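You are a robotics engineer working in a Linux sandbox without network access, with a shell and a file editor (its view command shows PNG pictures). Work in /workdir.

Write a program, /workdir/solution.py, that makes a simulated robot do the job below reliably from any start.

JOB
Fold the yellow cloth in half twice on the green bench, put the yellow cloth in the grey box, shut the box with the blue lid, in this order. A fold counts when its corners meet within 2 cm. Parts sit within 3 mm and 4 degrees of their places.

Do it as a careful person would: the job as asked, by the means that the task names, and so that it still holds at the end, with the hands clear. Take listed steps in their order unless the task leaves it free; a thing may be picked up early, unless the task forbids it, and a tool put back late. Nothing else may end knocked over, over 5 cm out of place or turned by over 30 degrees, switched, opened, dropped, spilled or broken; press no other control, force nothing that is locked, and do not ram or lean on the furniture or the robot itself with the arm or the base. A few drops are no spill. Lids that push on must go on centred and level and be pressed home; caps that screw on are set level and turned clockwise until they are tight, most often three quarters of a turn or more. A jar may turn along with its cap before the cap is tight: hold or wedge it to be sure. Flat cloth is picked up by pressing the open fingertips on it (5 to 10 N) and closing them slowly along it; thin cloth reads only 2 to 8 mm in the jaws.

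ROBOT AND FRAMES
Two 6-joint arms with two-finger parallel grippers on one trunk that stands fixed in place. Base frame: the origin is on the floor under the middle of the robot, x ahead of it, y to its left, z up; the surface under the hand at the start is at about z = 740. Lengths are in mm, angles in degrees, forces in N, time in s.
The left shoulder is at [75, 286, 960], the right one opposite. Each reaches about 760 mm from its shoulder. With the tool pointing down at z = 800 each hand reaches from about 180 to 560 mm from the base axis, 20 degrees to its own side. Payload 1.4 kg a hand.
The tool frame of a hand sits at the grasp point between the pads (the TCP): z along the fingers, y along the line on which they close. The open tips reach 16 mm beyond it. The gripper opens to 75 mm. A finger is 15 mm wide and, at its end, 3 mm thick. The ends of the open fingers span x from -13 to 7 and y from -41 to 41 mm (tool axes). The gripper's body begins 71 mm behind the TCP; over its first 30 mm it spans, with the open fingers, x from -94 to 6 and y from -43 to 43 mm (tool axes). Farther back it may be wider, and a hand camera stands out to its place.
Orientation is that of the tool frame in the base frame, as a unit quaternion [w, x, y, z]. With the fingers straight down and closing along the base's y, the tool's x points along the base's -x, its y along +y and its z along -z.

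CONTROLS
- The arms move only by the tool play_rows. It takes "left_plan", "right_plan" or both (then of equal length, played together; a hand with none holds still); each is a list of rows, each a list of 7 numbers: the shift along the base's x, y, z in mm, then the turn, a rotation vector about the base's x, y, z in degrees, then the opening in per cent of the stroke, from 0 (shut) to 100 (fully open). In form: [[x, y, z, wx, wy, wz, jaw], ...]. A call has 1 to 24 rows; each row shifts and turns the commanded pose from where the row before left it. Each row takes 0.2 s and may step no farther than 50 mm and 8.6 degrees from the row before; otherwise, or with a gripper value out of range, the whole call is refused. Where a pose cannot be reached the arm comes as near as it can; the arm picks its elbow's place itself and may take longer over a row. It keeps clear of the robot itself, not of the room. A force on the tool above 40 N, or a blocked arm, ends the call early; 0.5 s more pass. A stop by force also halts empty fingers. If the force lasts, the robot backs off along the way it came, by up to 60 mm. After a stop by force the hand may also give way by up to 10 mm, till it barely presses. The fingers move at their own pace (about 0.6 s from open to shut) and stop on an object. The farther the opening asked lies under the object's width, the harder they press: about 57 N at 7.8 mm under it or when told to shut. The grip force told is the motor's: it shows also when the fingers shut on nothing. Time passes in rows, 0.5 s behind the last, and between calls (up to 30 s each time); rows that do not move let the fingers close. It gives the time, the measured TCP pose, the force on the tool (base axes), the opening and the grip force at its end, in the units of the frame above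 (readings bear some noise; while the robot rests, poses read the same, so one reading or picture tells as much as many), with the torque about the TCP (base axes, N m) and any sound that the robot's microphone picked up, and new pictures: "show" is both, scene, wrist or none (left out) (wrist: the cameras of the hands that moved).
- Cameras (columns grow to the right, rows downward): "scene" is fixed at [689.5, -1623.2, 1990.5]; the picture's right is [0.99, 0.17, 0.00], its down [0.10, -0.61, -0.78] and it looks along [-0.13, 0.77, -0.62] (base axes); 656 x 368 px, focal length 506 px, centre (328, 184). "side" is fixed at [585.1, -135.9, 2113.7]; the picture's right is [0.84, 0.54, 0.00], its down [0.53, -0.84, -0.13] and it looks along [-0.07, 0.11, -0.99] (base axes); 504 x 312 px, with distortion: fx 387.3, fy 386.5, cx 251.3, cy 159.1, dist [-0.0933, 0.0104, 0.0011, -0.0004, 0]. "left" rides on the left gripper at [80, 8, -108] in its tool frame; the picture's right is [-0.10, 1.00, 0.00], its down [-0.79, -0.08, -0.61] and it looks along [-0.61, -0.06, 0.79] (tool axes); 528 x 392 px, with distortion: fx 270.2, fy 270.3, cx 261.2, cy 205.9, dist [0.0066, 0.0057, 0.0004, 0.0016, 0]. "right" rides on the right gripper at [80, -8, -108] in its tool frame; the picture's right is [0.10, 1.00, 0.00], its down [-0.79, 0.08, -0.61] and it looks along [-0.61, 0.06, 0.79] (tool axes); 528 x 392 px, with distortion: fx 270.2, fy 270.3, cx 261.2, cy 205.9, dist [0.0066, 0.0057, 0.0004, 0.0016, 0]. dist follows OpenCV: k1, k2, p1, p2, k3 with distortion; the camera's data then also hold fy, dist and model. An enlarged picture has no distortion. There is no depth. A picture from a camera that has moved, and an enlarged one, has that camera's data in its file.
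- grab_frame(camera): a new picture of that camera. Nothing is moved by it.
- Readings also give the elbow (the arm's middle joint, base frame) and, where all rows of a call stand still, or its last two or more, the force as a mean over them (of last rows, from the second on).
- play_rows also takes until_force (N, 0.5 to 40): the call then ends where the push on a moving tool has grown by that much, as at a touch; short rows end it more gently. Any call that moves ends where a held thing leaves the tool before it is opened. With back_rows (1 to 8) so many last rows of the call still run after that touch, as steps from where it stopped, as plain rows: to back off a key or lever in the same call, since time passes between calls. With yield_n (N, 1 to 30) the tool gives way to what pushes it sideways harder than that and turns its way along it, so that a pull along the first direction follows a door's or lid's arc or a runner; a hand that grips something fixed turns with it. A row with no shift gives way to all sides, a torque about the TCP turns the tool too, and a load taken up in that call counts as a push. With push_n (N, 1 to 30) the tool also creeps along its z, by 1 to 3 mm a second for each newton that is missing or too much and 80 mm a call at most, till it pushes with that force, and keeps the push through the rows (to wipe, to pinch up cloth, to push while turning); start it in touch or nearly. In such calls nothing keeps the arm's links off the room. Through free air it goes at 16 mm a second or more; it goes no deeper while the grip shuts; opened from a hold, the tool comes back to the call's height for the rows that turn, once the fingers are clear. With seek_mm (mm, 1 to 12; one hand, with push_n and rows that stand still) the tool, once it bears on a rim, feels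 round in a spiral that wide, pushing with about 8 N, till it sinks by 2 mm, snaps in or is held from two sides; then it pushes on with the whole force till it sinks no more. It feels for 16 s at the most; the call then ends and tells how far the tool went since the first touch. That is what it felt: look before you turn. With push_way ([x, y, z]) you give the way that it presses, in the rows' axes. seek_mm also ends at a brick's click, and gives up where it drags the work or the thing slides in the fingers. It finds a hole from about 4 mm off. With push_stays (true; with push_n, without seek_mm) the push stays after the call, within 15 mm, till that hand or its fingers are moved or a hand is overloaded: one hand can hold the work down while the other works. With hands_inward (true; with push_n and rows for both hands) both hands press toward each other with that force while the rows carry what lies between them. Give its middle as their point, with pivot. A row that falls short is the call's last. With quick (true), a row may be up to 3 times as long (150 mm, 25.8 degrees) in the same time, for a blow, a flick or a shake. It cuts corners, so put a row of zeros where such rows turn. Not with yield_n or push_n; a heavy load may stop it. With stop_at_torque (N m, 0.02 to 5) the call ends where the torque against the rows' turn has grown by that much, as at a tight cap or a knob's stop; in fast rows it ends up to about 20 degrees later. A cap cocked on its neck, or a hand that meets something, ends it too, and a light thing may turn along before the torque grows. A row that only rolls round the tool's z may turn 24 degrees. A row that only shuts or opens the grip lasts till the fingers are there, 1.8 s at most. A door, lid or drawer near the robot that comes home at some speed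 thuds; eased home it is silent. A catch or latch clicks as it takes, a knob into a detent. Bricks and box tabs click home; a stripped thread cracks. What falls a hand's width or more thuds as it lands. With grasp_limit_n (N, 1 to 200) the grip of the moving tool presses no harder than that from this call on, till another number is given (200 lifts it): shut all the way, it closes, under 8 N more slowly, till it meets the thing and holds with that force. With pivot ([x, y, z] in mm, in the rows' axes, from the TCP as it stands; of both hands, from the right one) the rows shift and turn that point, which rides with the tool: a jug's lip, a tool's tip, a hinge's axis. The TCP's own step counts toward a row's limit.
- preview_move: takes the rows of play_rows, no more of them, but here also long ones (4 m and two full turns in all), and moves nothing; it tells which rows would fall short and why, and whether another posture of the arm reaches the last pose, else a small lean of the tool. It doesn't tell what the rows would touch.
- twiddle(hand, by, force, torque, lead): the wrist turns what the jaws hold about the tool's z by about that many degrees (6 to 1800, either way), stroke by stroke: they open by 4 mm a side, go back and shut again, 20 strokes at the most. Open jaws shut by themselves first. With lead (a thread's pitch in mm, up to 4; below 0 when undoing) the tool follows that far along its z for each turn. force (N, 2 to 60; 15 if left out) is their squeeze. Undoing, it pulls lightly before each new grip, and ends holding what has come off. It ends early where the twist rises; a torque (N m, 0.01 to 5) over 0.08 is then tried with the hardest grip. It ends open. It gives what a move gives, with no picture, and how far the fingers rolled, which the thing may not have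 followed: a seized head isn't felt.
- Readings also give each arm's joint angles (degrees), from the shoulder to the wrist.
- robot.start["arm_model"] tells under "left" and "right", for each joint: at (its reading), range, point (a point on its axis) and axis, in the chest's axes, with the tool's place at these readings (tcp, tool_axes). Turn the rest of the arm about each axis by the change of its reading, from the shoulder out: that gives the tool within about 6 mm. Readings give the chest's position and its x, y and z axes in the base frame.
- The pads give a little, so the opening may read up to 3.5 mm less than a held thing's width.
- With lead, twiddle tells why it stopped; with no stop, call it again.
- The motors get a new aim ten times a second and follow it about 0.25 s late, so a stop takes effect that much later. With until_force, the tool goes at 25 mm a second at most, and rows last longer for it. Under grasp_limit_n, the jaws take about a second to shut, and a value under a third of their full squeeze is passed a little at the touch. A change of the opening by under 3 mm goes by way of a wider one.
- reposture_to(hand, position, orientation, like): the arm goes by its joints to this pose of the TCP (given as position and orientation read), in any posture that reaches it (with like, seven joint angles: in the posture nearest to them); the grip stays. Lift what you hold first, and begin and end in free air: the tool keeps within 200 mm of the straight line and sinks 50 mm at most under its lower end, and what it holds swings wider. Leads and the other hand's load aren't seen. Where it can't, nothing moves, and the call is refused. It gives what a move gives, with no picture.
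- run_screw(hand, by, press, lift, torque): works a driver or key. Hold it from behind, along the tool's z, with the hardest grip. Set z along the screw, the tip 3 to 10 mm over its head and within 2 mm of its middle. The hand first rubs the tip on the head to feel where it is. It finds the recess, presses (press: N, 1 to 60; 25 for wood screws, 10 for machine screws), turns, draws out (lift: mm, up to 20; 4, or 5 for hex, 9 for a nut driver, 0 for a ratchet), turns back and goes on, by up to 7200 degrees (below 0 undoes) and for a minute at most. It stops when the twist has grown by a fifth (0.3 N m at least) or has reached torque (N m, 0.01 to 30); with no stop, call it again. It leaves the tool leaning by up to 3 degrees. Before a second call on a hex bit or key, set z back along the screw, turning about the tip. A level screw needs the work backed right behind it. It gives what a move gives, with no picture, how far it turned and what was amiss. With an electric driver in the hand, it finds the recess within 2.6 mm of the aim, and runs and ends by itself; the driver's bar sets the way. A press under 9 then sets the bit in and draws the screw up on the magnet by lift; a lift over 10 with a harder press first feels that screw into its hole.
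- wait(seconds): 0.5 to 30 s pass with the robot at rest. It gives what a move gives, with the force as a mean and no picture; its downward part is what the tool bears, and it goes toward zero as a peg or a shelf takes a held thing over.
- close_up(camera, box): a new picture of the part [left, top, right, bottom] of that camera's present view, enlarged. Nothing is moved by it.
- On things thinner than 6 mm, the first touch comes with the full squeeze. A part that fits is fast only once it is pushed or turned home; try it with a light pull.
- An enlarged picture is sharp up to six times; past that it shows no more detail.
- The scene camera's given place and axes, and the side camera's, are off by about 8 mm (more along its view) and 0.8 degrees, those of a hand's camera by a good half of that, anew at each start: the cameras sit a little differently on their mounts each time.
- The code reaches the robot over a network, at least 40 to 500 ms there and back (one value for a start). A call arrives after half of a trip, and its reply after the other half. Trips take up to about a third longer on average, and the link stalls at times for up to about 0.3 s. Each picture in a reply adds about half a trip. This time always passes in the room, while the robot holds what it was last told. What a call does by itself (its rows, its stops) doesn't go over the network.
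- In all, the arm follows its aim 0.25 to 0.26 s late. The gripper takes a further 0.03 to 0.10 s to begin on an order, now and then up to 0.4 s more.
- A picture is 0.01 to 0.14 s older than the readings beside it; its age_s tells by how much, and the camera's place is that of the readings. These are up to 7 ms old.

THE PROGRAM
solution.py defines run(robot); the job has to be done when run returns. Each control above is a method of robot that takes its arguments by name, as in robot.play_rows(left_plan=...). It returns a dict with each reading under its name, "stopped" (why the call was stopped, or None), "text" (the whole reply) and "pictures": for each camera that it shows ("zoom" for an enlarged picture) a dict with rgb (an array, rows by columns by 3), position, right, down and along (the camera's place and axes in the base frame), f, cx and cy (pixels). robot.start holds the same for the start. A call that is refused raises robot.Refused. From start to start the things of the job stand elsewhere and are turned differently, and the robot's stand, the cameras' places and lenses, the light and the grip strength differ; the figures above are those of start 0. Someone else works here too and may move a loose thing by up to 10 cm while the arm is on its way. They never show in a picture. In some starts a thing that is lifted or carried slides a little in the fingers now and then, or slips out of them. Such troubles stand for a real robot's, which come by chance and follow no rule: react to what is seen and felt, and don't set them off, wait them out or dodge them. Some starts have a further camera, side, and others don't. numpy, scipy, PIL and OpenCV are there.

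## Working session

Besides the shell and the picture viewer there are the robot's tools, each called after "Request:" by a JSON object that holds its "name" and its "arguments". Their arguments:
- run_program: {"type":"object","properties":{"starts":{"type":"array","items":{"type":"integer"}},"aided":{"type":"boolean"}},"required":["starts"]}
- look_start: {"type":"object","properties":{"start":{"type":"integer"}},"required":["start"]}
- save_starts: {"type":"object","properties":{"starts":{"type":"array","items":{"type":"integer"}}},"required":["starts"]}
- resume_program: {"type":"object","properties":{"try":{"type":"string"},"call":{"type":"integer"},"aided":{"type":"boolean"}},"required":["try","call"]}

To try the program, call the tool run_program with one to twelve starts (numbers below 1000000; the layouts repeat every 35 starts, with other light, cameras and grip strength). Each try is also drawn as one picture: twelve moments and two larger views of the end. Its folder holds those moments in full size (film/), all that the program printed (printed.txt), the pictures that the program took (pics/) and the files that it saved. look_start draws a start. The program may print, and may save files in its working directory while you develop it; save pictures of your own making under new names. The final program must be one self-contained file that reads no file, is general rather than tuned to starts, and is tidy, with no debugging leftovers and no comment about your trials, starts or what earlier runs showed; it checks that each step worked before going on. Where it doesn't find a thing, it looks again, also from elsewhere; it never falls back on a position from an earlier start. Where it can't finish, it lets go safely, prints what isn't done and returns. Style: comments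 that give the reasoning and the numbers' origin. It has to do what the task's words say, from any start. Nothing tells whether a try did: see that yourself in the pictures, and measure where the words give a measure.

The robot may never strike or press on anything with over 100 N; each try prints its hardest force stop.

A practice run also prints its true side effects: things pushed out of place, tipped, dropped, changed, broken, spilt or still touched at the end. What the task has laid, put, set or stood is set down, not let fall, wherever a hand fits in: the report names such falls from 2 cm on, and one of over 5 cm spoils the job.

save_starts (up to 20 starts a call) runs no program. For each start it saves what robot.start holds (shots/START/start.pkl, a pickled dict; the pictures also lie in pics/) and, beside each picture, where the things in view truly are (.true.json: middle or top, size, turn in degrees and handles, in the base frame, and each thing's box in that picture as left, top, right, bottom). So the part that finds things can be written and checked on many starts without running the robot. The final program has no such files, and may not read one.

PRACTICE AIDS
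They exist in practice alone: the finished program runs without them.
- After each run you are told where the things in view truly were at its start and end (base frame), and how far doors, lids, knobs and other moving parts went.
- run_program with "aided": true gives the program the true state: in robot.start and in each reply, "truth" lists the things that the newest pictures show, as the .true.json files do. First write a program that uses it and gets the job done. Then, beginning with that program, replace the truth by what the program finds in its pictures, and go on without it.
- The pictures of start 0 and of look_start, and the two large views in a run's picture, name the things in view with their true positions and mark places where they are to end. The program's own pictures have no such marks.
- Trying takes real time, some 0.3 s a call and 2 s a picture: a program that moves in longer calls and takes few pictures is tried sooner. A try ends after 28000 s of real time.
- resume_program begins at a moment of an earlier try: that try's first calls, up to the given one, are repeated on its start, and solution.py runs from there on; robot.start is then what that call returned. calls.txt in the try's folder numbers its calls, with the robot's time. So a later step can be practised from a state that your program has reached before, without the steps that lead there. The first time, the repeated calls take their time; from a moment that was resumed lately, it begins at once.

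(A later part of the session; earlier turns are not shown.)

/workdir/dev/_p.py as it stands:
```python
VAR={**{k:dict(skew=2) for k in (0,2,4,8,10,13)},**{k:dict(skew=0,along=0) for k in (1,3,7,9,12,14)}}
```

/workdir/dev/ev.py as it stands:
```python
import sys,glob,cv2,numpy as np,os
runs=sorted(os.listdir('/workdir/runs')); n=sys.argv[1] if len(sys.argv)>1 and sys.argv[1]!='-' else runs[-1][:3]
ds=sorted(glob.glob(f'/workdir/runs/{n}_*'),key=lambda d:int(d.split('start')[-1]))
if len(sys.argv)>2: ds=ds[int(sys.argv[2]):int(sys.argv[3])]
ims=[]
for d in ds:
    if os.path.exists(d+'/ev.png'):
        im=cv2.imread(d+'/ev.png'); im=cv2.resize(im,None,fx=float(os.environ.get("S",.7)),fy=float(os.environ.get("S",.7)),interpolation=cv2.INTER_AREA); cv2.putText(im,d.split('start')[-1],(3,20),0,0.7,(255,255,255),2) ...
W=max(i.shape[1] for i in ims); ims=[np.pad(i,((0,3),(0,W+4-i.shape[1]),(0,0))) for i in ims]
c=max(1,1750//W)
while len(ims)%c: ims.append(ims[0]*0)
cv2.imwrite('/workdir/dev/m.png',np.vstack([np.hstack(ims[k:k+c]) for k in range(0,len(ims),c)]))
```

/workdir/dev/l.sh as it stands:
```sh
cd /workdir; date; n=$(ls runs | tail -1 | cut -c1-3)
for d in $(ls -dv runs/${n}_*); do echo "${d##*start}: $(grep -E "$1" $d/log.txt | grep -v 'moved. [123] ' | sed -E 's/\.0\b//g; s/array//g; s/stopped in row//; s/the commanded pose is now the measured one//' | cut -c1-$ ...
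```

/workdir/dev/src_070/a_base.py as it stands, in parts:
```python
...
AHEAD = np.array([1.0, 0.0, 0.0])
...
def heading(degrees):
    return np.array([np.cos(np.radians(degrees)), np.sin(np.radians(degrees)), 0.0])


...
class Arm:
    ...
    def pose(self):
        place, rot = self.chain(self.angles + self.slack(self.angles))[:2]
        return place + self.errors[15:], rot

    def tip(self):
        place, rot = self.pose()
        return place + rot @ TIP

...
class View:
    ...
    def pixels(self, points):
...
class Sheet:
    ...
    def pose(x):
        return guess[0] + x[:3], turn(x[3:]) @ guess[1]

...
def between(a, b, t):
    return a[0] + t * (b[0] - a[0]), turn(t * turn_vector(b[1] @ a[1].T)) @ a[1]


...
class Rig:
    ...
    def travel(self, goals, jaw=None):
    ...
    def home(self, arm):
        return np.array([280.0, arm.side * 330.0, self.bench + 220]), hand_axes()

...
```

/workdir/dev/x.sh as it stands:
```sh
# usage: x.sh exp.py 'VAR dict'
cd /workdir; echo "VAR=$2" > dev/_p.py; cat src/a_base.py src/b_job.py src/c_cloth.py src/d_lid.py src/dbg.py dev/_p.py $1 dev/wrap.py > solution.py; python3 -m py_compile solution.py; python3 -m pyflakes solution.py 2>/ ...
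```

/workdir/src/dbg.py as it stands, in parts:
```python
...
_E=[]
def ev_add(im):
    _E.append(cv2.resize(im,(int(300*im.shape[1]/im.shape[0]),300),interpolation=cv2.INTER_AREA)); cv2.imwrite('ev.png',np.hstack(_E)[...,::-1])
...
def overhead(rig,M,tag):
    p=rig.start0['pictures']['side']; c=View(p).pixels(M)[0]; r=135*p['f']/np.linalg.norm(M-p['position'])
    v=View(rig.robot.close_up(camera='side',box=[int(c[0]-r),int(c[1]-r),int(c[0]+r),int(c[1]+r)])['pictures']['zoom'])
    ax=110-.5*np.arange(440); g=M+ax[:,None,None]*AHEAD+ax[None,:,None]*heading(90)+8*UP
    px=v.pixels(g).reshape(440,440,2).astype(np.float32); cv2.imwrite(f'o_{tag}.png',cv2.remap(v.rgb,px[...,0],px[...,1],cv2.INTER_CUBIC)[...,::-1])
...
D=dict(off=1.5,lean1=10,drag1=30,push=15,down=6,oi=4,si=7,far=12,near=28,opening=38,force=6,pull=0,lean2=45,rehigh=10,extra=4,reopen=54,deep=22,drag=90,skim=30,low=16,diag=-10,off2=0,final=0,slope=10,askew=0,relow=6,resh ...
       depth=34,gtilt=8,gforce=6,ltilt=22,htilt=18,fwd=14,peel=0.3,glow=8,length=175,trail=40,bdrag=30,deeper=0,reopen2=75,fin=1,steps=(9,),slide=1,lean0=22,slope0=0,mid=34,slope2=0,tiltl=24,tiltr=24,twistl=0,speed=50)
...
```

View /workdir/dev/m.png

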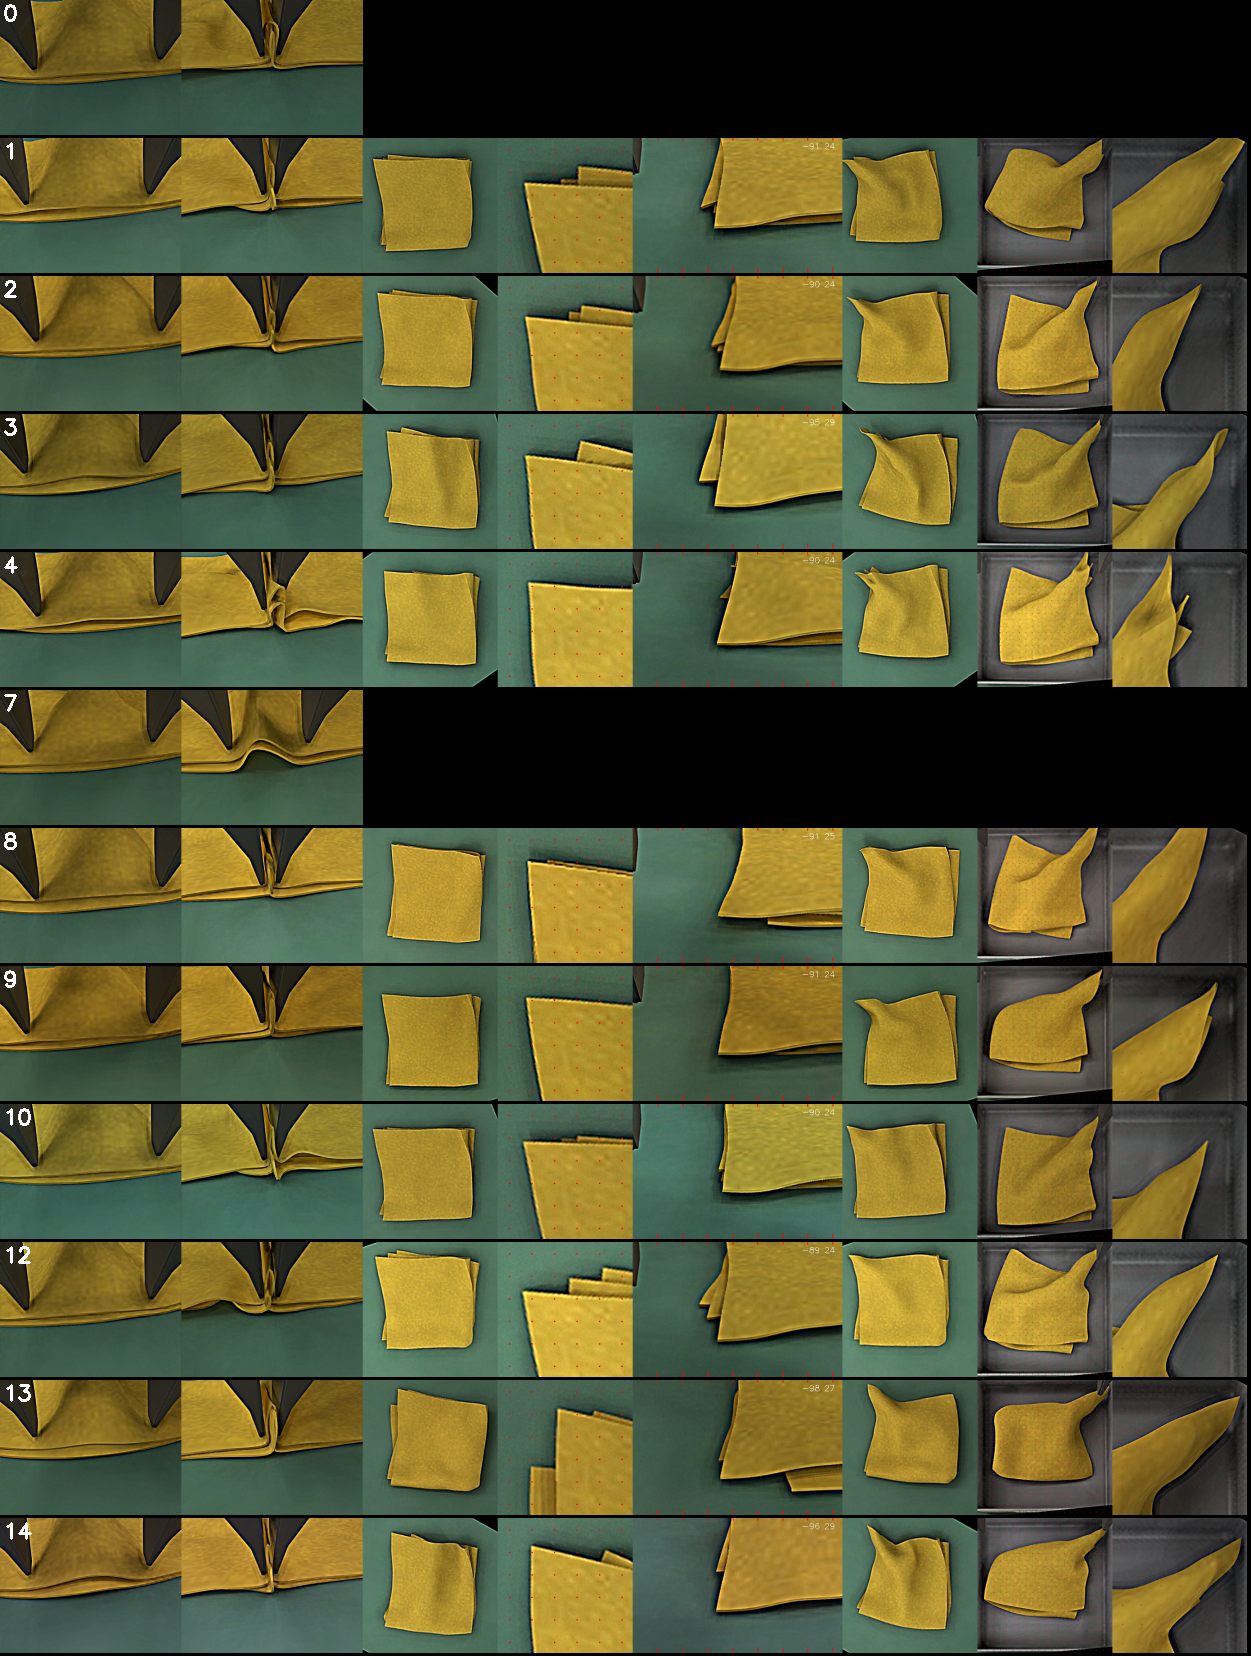

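```bash
cd /workdir && W=130 bash dev/l.sh '^inspect|^extent '; cat dev/off2.py; cat dev/t_bow.py
```

```text
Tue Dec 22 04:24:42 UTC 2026
0: extent [129, 129, 131, 132] [2.1, 2.5]|inspect [[264, -39], [361, -147], [578, 63], [473, 172]] [144.9 302.1 151.8 297.1]|
1: extent [128, 129, 131, 133] [2, 2.3]|inspect [[259, -99], [343, -213], [580, -27], [491, 94]] [141.3 301.9 150.2 302.3]|inspect [[388, -95], [533, -107], [528, 58], [381, 42]] [145.5 164.5 147.3 136.9]|inspect [[386, -92], [532, -107], [527, 55], [378, 39]] [147.2 162.3 149.7 131.1]|
2: extent [125, 128, 130, 129] [1.8, 1.8]|inspect [[251, -46], [350, -149], [561, 64], [455, 174]] [143.4 299.5 152.7 300.5]|inspect [[376, -89], [524, -107], [528, 56], [382, 48]] [149.  163.3 145.7 136.4]|inspect [[377, -88], [524, -105], [525, 55], [380, 45]] [147.3 160.9 145.9 133.3]|
3: extent [128, 129, 130, 130] [2, 2.1]|inspect [[251, -32], [350, -138], [563, 74], [460, 185]] [145.1 300.1 151.8 301.1]|inspect [[378, -50], [524, -60], [533, 92], [386, 88]] [146.4 151.4 146.5 138.2]|inspect [[374, -48], [524, -59], [533, 90], [386, 86]] [150.5 148.9 147.  134.8]|
4: extent [128, 129, 130, 129] [2.2, 2.1]|inspect [[249, -20], [349, -126], [560, 86], [456, 194]] [145.8 299.4 150.  298.3]|inspect [[407, -66], [556, -75], [558, 82], [413, 80]] [149.8 157.4 145.3 146. ]|inspect [[405, -63], [552, -76], [556, 80], [408, 76]] [148.  156.1 147.7 139.1]|
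7: extent [128, 129, 129, 130] [2.2, 2.3]|inspect [[326, -101], [422, -210], [641, -5], [542, 109]] [145.  300.7 151.1 300.7]|
8: extent [127, 127, 129, None] [2.1, 2.1]|inspect [[303, -60], [402, -169], [616, 43], [515, 152]] [147.  301.4 148.8 300.4]|inspect [[398, -76], [545, -89], [552, 62], [404, 66]] [148.2 151.4 148.  142.3]|inspect [[396, -73], [543, -88], [550, 60], [402, 65]] [148.3 148.3 148.2 138.1]|
9: extent [129, 131, 128, None] [2.3, 2.1]|inspect [[250, -60], [346, -169], [564, 38], [465, 152]] [145.4 299.9 151.3 302. ]|inspect [[378, -39], [524, -49], [525, 113], [375, 104]] [146.5 161.9 149.9 143.4]|inspect [[378, -39], [523, -47], [523, 112], [374, 104]] [144.7 158.4 149.3 142.9]|
10: extent [130, 130, 132, 131] [2.2, 1.9]|inspect [[261, -51], [362, -160], [574, 54], [471, 165]] [148.1 300.9 151.1 301.6]|inspect [[379, -99], [526, -108], [522, 59], [379, 45]] [146.8 166.7 143.8 143.2]|inspect [[377, -96], [524, -104], [519, 58], [376, 43]] [147.4 162.3 144.4 139.1]|
12: extent [126, 127, 130, 130] [2, 2.1]|inspect [[262, -43], [361, -149], [573, 66], [469, 175]] [144.4 302.6 150.6 300.6]|inspect [[386, -59], [537, -73], [531, 92], [390, 80]] [152.3 165.3 141.8 138.6]|inspect [[388, -59], [533, -71], [528, 92], [387, 80]] [145.7 163.6 141.8 138.8]|
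13: extent [125, 128, 131, 130] [2.1, 2.6]|inspect [[258, -41], [355, -148], [573, 60], [474, 175]] [144.5 301.4 151.7 305. ]|inspect [[356, -67], [503, -90], [519, 55], [366, 69]] [148.4 145.2 152.9 136.3]|inspect [[353, -66], [497, -93], [518, 55], [364, 68]] [146.3 148.8 154.  134.4]|
14: extent [129, 129, 131, 131] [2.2, 1.8]|inspect [[250, -30], [347, -140], [564, 69], [464, 184]] [146.5 301.9 152.1 302.9]|inspect [[381, -64], [528, -76], [540, 67], [391, 73]] [147.9 143.8 149.1 136.9]|inspect [[381, -66], [526, -76], [538, 65], [389, 70]] [145.5 141.5 149.  136.7]|
import sys,pickle,json,glob,os,re
src=''.join(open(f'/workdir/src/{f}.py').read() for f in('a_base','b_job','c_cloth','d_lid'))
exec(src)
np.set_printoptions(precision=2,suppress=True,linewidth=220,legacy='1.25')
QUIET=True
def note(*a):
    if not QUIET: print(*a)
def load(d):
    n=int(d.split('start')[-1]); st=pickle.load(open(f'/workdir/shots/{n%35}/start.pkl','rb'))
    arms=[Arm(h,st) for h in('left','right')]; views=[]
    for f in sorted(glob.glob(d+'/pics/*.json')):
        k,cam=os.path.basename(f)[:-5].split('_')[:2]
        if cam not in('left','right') or k=='000': continue
        p=json.load(open(f)); p['rgb']=cv2.imread(f[:-4]+'png')[...,::-1].copy(); a=arms[cam=='right']
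        if not hasattr(a,'m0'):
            a.m0=1
        place,axes=camera_pose(p); rot=axes@a.mount[1].T; tcp=place-rot@a.mount[0]
        ang=a.solve(tcp,rot,-5)
        if ang is None: continue
        a.angles=ang; v=View(p,a); v.k=int(k); views.append(v)
    T=json.load(open(glob.glob(f'/workdir/shots/{n%35}/pics/*side*.true.json')[0]))
    return arms,views,T
if __name__=='__main__':
    for d in sys.argv[1:]:
        arms,views,T=load(d); T=T if isinstance(T,list) else T['things']
        C=np.array([t for t in T if t['name']=='yellow cloth'][0]['corners'])
        S=views[:10]; sheet,ok=calibrate(arms,S,find_cloth(S,740),740.)
        near=[C[np.argmin(np.linalg.norm(C[:,:2]-c[:2],axis=1))] for c in sheet.corners]
        print(d,ok,sheet.middle[2],sheet.lengths,(sheet.corners-near)[:,:2].ravel())
        for a in arms: print('  ',a.name,a.errors)
        for v in views[:16]:
            v.place,v.axes=v.arm.camera(v.angles); c=find_cloth([v],sheet.middle[2]); print('   ',v.k,v.arm.name[0],v.angles,c.mean(0)[:2])
exec(open('/workdir/dev/off2.py').read().split("if __name__")[0])
from multiprocessing import Pool
def one(d):
    arms,views,T=load(d); S=views[:10]; sheet,ok=calibrate(arms,S,find_cloth(S,740),740.)
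    k0=sheet.facing(AHEAD); out=[]
    for k in range(4):
        k=(k+k0)%4; out.append([sheet.bows[k]@np.sin(np.pi*t*(1+np.arange(5))) for t in(.125,.25,.375,.5,.625,.75,.875)])
    V=views[16:18]
    for v in V: v.place,v.axes=v.arm.camera(v.angles)
    s=trace_sheet(V,sheet.middle[2],10.); k=s.facing(heading(135))
    ang=[wrap(bearing(s.edges[(k+j)%4])-bearing(s.edges[k])-90*j) for j in range(4)]
    b=[[s.bows[(k+j)%4]@np.sin(np.pi*t*(1+np.arange(5))) for t in(.25,.5,.75)] for j in (0,2)]
    return d,np.round(out).astype(int).tolist(),np.round(s.lengths[(k+np.arange(4))%4]),np.round(ang,1),np.round(b).astype(int).tolist()
with Pool(4) as p:
    for r in p.map(one,sorted(glob.glob('runs/080_*'))): print(*r)
```

```bash
cd /workdir && cat > dev/e.py <<'E'
def let_go(rig): raise Done
D.update(only2=1,diag=0,along=0)
def film(rig):
    a=rig.left; t=a.tip(); h=t[2]-rig.bench; C=np.array([t[0]+min(60,max(10,(130-h)*.6)),t[1]-5,rig.bench+min(h/2.5,45)])
    v=View(rig.start0['pictures'][a.name],a); c=v.pixels(C)[0]; r=75*v.focal/((C-v.place)@v.axes[:,2])
    pic=rig.robot.close_up(camera=a.name,box=[int(max(0,c[0]-r)),int(max(0,c[1]-r*.7)),int(min(528,c[0]+r)),int(min(392,c[1]+r*.7))])['pictures']['zoom']; im=pic['rgb']
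    im=np.clip(im.astype(np.float32)*2.2-1.2*cv2.GaussianBlur(im,(0,0),5),0,255).astype(np.uint8); ev_add(cv2.resize(im,(420,300)))
_carry=carry
def carry(rig,stations,speed):
    if not P.get('on') or len(stations)!=4 or speed!=50: return _carry(rig,stations,speed)
    film(rig)
    now={a:(a.tip(),a.pose()[1]) for a in rig.arms}; s=stations
    mid=lambda p,q,t:{a:between(p[a],q[a],t) for a in p}
    for st in (s[0],mid(s[0],s[1],.33),mid(s[0],s[1],.66),s[1]):
        _carry(rig,[st],50); film(rig)
    _carry(rig,s[2:],50); film(rig)
_ps=pinch_strip
def pinch_strip(rig,e,o):
    g=_ps(rig,e,o); P['on']=1; _E.clear(); return g
def ev_corner(rig,s):
    a=rig.left; X=AHEAD; Y=heading(90); C=max(s.corners,key=lambda p:p@(X+Y))-10*(X+Y)
    rig.travel({rig.right:rig.home(rig.right),a:rig.home(a)})
    overhead(rig,s.middle,'e'); im=cv2.imread('o_e.png')[...,::-1]; ev_add(np.clip(im*3.-2.*cv2.GaussianBlur(im,(0,0),3),0,255).astype(np.uint8))
E
bash dev/x.sh dev/e.py "{**{k:dict(skew=4.5) for k in (2,10,13)},**{k:dict(skew=0) for k in (1,3,12,14)}}"
```

```text
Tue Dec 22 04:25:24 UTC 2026
```

Request:
{"name": "run_program", "arguments": {"starts": [1,2,3,10,12,13,14], "aided": true}}

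```text
start 1: the program ran to its end; ended at 129 s after 88 calls; force stops 0; side effects: none; picture: runs/083_start1/film.png
truly, at the start (base frame, mm): yellow cloth middle [479.0, -72.0, 741.0]; green bench top [599.0, -50.0, 740.0], turned -90.0 degrees; box top [450.0, -370.0, 744.0], turned -90.0 degrees; blue lid middle [436.0, 246.0, 758.0], turned 1.0 degrees; grey box middle [450.0, -370.0, 762.0], turned -90.0 degrees
truly, at the end (base frame, mm): yellow cloth middle [453.0, -26.0, 745.0]; green bench top [599.0, -50.0, 740.0], turned -90.0 degrees; box top [450.0, -370.0, 744.0], turned -90.0 degrees; blue lid middle [436.0, 246.0, 758.0], turned 1.0 degrees; grey box middle [450.0, -370.0, 762.0], turned -90.0 degrees

start 2: the program ran to its end; ended at 122 s after 90 calls; force stops 0; side effects: none; picture: runs/083_start2/film.png
truly, at the start (base frame, mm): yellow cloth middle [447.0, -26.0, 741.0]; green bench top [549.0, -50.0, 740.0], turned -90.0 degrees; box top [400.0, -370.0, 744.0], turned -90.0 degrees; blue lid middle [412.0, 326.0, 758.0], turned -103.0 degrees; grey box middle [400.0, -370.0, 762.0], turned -90.0 degrees
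truly, at the end (base frame, mm): yellow cloth middle [453.0, -23.0, 745.0]; green bench top [549.0, -50.0, 740.0], turned -90.0 degrees; box top [400.0, -370.0, 744.0], turned -90.0 degrees; blue lid middle [412.0, 326.0, 758.0], turned -103.0 degrees; grey box middle [400.0, -370.0, 762.0], turned -90.0 degrees

start 3: the program ran to its end; ended at 139 s after 90 calls; force stops 0; side effects: none; picture: runs/083_start3/film.png
truly, at the start (base frame, mm): yellow cloth middle [392.0, 21.0, 741.0]; green bench top [549.0, 0.0, 740.0], turned -90.0 degrees; box top [400.0, -320.0, 744.0], turned -90.0 degrees; blue lid middle [432.0, 356.0, 758.0], turned 54.0 degrees; grey box middle [400.0, -320.0, 762.0], turned -90.0 degrees
truly, at the end (base frame, mm): yellow cloth middle [454.0, 22.0, 745.0]; green bench top [549.0, 0.0, 740.0], turned -90.0 degrees; box top [400.0, -320.0, 744.0], turned -90.0 degrees; blue lid middle [432.0, 356.0, 758.0], turned 54.0 degrees; grey box middle [400.0, -320.0, 762.0], turned -90.0 degrees

start 10: the program ran to its end; ended at 156 s after 90 calls; force stops 0; side effects: none; picture: runs/083_start10/film.png
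truly, at the start (base frame, mm): yellow cloth middle [380.0, -56.0, 741.0]; green bench top [549.0, -50.0, 740.0], turned -90.0 degrees; box top [400.0, -370.0, 744.0], turned -90.0 degrees; blue lid middle [454.0, 301.0, 758.0], turned 178.0 degrees; grey box middle [400.0, -370.0, 762.0], turned -90.0 degrees
truly, at the end (base frame, mm): yellow cloth middle [451.0, -23.0, 744.0]; green bench top [549.0, -50.0, 740.0], turned -90.0 degrees; box top [400.0, -370.0, 744.0], turned -90.0 degrees; blue lid middle [454.0, 301.0, 758.0], turned 178.0 degrees; grey box middle [400.0, -370.0, 762.0], turned -90.0 degrees

start 12: the program ran to its end; ended at 136 s after 88 calls; force stops 0; side effects: none; picture: runs/083_start12/film.png
truly, at the start (base frame, mm): yellow cloth middle [458.0, -19.0, 741.0]; green bench top [599.0, 0.0, 740.0], turned -90.0 degrees; box top [450.0, -320.0, 744.0], turned -90.0 degrees; blue lid middle [472.0, 371.0, 758.0], turned 111.0 degrees; grey box middle [450.0, -320.0, 762.0], turned -90.0 degrees
truly, at the end (base frame, mm): yellow cloth middle [458.0, 16.0, 745.0]; green bench top [599.0, 0.0, 740.0], turned -90.0 degrees; box top [450.0, -320.0, 744.0], turned -90.0 degrees; blue lid middle [472.0, 371.0, 758.0], turned 111.0 degrees; grey box middle [450.0, -320.0, 762.0], turned -90.0 degrees

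start 13: the program ran to its end; ended at 142 s after 92 calls; force stops 0; side effects: none; picture: runs/083_start13/film.png
truly, at the start (base frame, mm): yellow cloth middle [426.0, -17.0, 741.0]; green bench top [599.0, 0.0, 740.0], turned -90.0 degrees; box top [450.0, -320.0, 744.0], turned -90.0 degrees; blue lid middle [504.0, 355.0, 758.0], turned 124.0 degrees; grey box middle [450.0, -320.0, 762.0], turned -90.0 degrees
truly, at the end (base frame, mm): yellow cloth middle [435.0, -4.0, 748.0]; green bench top [599.0, 0.0, 740.0], turned -90.0 degrees; box top [450.0, -320.0, 744.0], turned -90.0 degrees; blue lid middle [504.0, 355.0, 758.0], turned 124.0 degrees; grey box middle [450.0, -320.0, 762.0], turned -90.0 degrees

start 14: the program ran to its end; ended at 123 s after 90 calls; force stops 0; side effects: none; picture: runs/083_start14/film.png
truly, at the start (base frame, mm): yellow cloth middle [416.0, -40.0, 741.0]; green bench top [549.0, -50.0, 740.0], turned -90.0 degrees; box top [400.0, -370.0, 744.0], turned -90.0 degrees; blue lid middle [440.0, 389.0, 758.0], turned -97.0 degrees; grey box middle [400.0, -370.0, 762.0], turned -90.0 degrees
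truly, at the end (base frame, mm): yellow cloth middle [441.0, 2.0, 745.0]; green bench top [549.0, -50.0, 740.0], turned -90.0 degrees; box top [400.0, -370.0, 744.0], turned -90.0 degrees; blue lid middle [440.0, 389.0, 758.0], turned -97.0 degrees; grey box middle [400.0, -370.0, 762.0], turned -90.0 degrees
```

```bash
cd /workdir && W=110 bash dev/l.sh 'TROUBLE|^extents|^yaws|VAR|gather|^corner'; X=2100 S=.7 python3 dev/ev.py -
```

```text
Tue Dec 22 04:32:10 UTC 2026
1: VAR {'skew': 0}|yaws [0, 0] 134|extents [114, 113] 3.7 2.9|
2: VAR {'skew': 4.5}|yaws [4.5, 4.5] 134|extents [123, 119] 3.1 6.5|
3: VAR {'skew': 0}|yaws [0, 0] 134|extents [119, 119] 3.8 3.2|
10: VAR {'skew': 4.5}|yaws [4.5, 4.5] 135|extents [118, 115] 3.7 3|
12: VAR {'skew': 0}|yaws [0, 0] 135|extents [115, 113] 3.5 3.4|
13: VAR {'skew': 4.5}|yaws [4.5, 4.5] 131|extents [112, 124] 9.4 3|
14: VAR {'skew': 0}|yaws [0, 0] 134|extents [121, 121] 3.7 3.3|
```

View /workdir/dev/m.png

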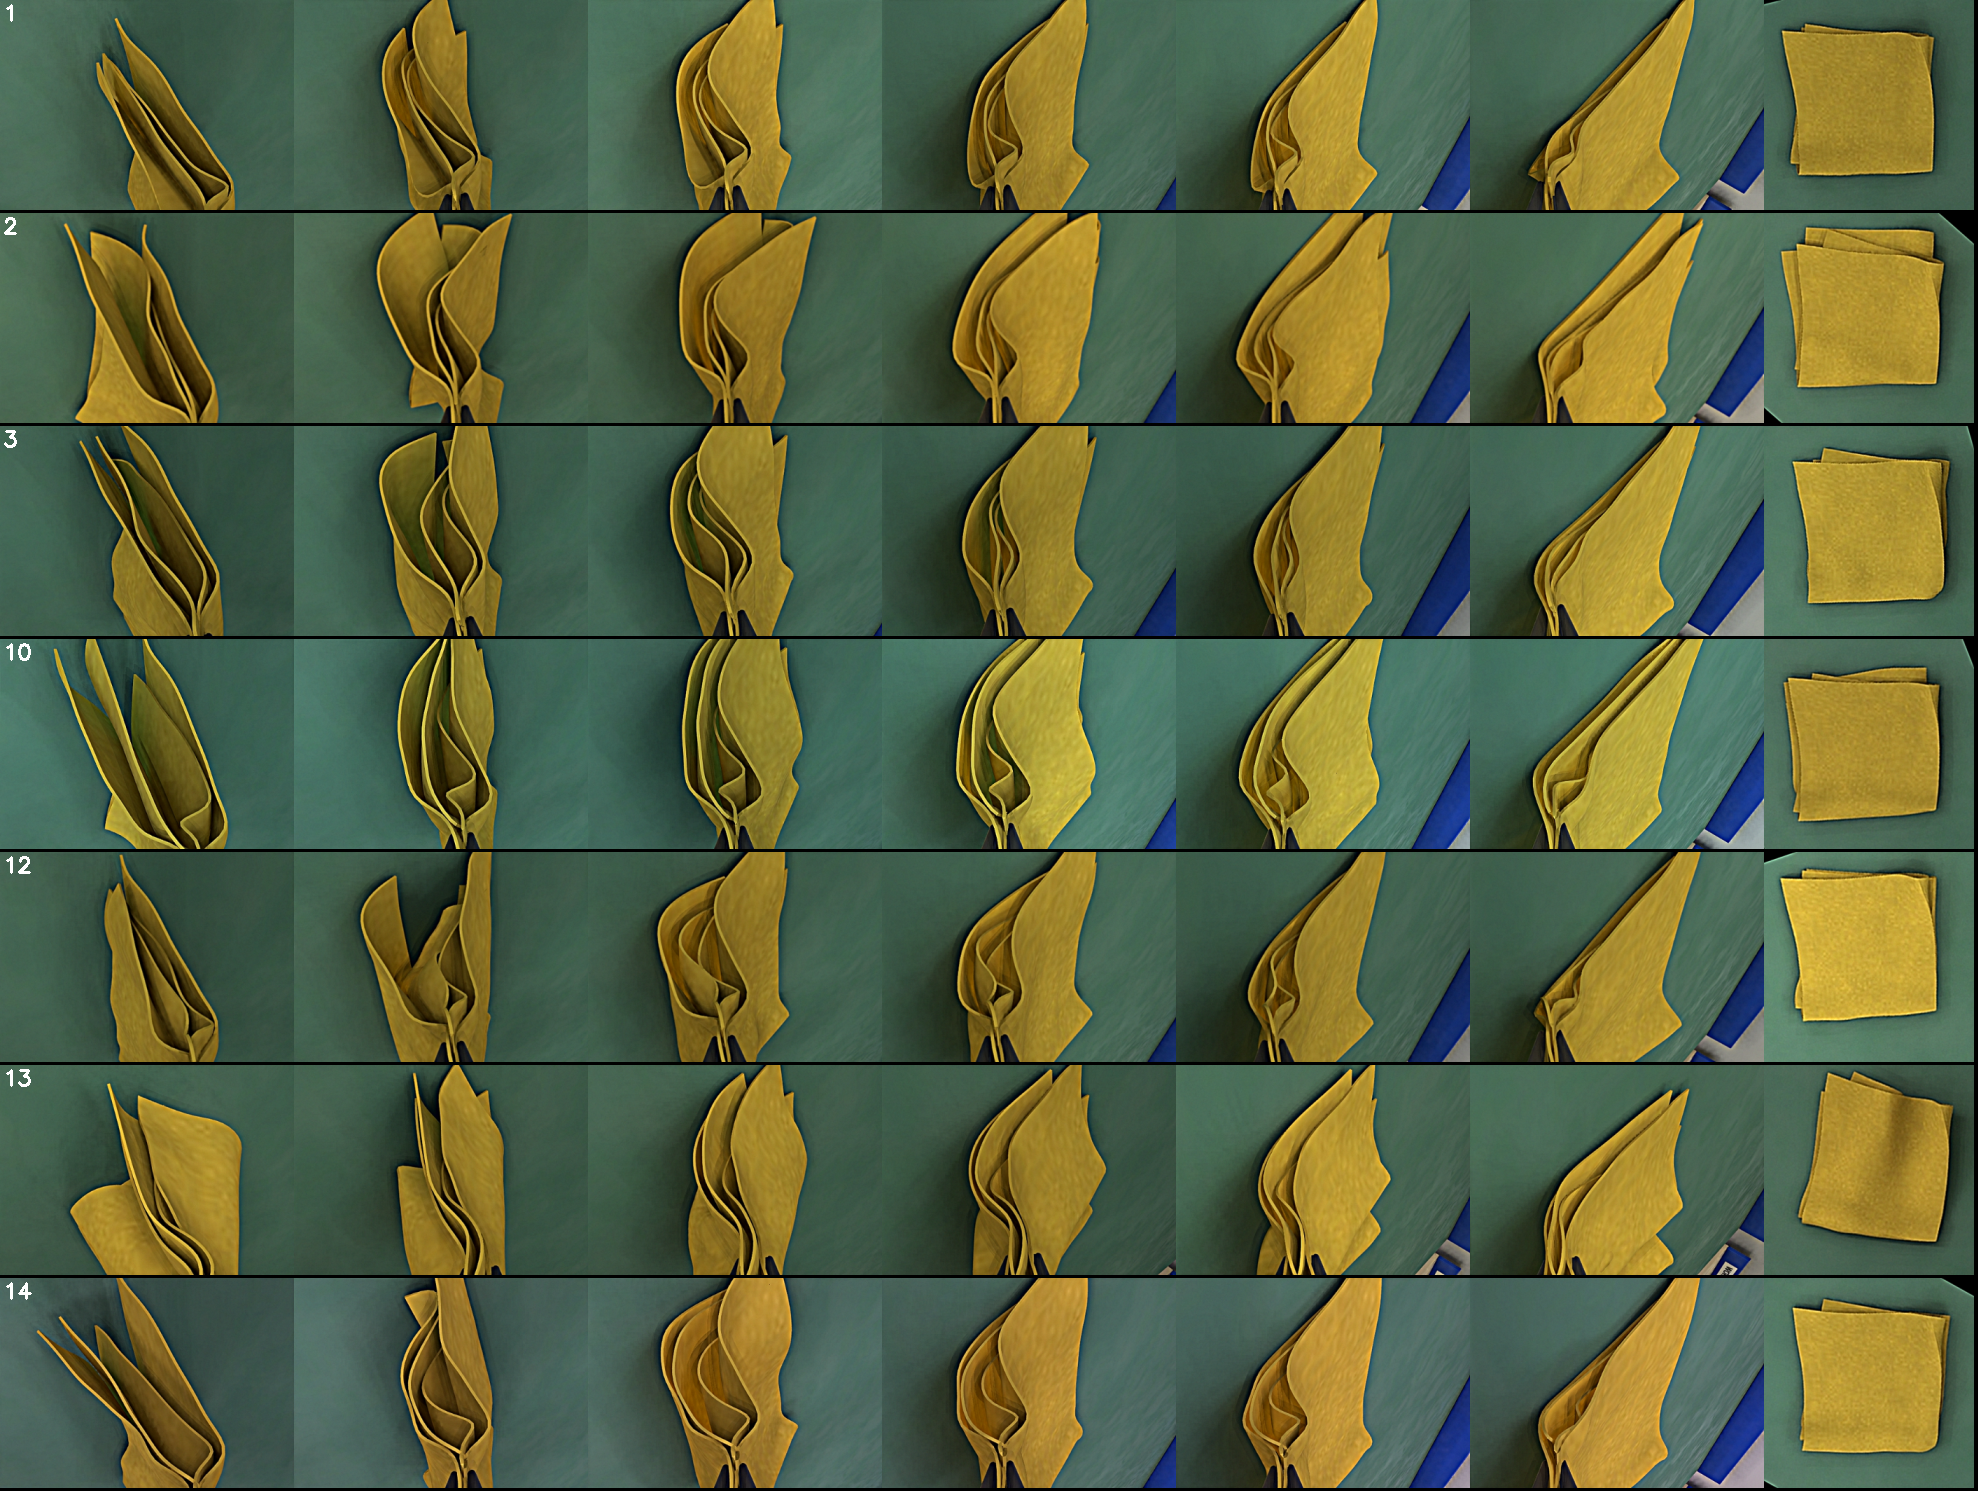

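```bash
cd /workdir && ls -lt --time-style=+%H:%M dev | awk '{print $6,$7,$5}' | tr '\n' ';'; echo; for f in $(ls -v dev/e[0-9]*.py); do echo "$f: $(grep -oE '^def [a-z_0-9]+' $f | cut -c5- | tr '\n' ' ')"; done; ls runs | cut -c1-3 | uniq -c | awk '{printf "%s:%s ",$2,$1}'
```

```text
  ;04:32 m.png 4439481;04:25 _p.py 86;04:25 e.py 1423;03:59 t_bow.py 924;03:38 sm2.py 674;03:37 t_in.py 466;03:36 off2.py 1736;03:35 e34.py 2567;03:27 e33.py 2828;03:06 e32.py 1643;02:55 e31.py 2818;02:41 e30.py 1739;02:33 wrap.py 227;02:32 ev.py 869;02:04 src_070 4096;01:26 src_069 4096;01:12 sm.py 506;01:12 f4.py 331;00:46 f1.py 1421;00:45 om3.py 642;00:41 om2.py 946;00:40 reg.py 1586;00:39 om.py 564;23:52 f3.py 1013;22:49 l.sh 305;22:31 src_055 4096;22:05 q1.py 1369;21:55 f2.py 563;21:34 t2.py 404;21:10 off.py 352;21:10 v.sh 204;21:10 x.sh 310;21:10 a_base_old.py 32323;21:10 b_job_old.py 21906;21:07 t1.py 856;21:00 _ck.py 11824;21:00 e27.py 3068;20:59 boxes.py 453;20:41 e25.py 8722;20:34 mont.py 1017;20:31 r25.py 282;20:11 e24.py 5776;19:58 e23.py 2645;19:53 e22.py 6119;19:51 r22.py 306;19:47 t_x.py 422;19:47 e21.py 2509;19:41 e20.py 3179;19:37 t_spat.py 686;19:33 e19.py 2785;19:19 e18.py 5115;19:12 e17.py 4975;19:04 t_away.py 692;18:57 e16.py 2439;18:50 g.sh 413;18:50 e15.py 4924;18:44 t_flip.py 815;18:39 e14.py 2031;18:29 e13.py 1525;18:17 e12.py 750;17:59 e11.py 2324;17:53 e10.py 1021;17:52 m2.png 717493;17:43 t_plan.py 1222;17:43 b.sh 402;17:34 t_sq.py 1785;17:34 core.py 26897;17:31 e8.py 344;17:31 dbg.py 4795;17:31 fold.py 7680;17:30 t_reach.py 660;17:23 e9.py 1433;17:16 e7.py 384;17:14 t_k.py 678;17:09 lay.py 675;17:06 e6.py 1743;17:00 e5.py 752;16:56 f1a.py 1259;16:56 e4.py 166;16:56 ex.py 598;16:56 mkr.sh 246;16:50 e3.py 297;16:47 res.sh 121;16:47 mk.sh 100;16:47 e2.py 2261;16:43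 t_cal.py 2040;16:40 tips.py 589;16:35 e1.py 1984;16:35 lib0.py 4414;16:33 an_cal.py 4739;16:29 e_cal.py 1131;16:27 kin.py 2076;16:24 cams.py 682;16:24 all_side.png 3415537;16:24 all_right.png 2956894;16:24 all_left.png 2824654;16:24 all_scene.png 3494693;16:24 list.py 1084;
dev/e1.py: run 
dev/e2.py: pinch lay park run 
dev/e3.py: run 
dev/e4.py: run 
dev/e5.py: test run 
dev/e6.py: preview run 
dev/e7.py: run 
dev/e8.py: run 
dev/e9.py: run 
dev/e10.py: run 
dev/e11.py: run 
dev/e12.py: run 
dev/e13.py: run 
dev/e14.py: run 
dev/e15.py: side_by_side sweep track flip run 
dev/e16.py: side_by_side sweep run 
dev/e17.py: fold1 fold2 run 
dev/e18.py: side_by_side sweep track frame flip run 
dev/e19.py: sweep pack run 
dev/e20.py: blade pack run 
dev/e21.py: blade run 
dev/e22.py: blade upright sweep track frame flip run 
dev/e23.py: blade run 
dev/e24.py: hands sweep free_end flip packet_views run 
dev/e25.py: fold1 edge_picture wide fold2 packet_views run 
dev/e27.py: blade pack run 
dev/e30.py: squeeze corner_at let_go fold_strip 
dev/e31.py: let_go tz pinch_strip 
dev/e32.py: let_go pinch_strip 
dev/e33.py: let_go pinch_strip packet_laying carry 
dev/e34.py: let_go pinch_strip packet_laying carry 
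003:1 004:2 005:1 006:1 007:1 008:1 009:1 010:1 011:1 012:2 013:1 014:1 015:1 016:1 017:4 018:1 019:1 020:1 021:8 022:8 023:6 024:6 025:8 026:6 027:8 028:6 029:1 030:1 031:6 032:6 033:6 034:1 035:1 036:1 037:1 038:1 039:1 040:1 041:6 042:6 043:6 044:6 045:1 046:1 047:6 048:1 049:6 050:6 051:6 052:8 053:8 054:6 055:7 056:7 057:12 058:8 059:12 060:10 061:10 062:10 063:10 064:10 065:12 066:10 067:10 068:6 069:10 070:10 071:1 072:6 073:12 074:12 075:12 076:12 077:12 078:12 079:12 080:12 081:12 082:12 083:7 
```

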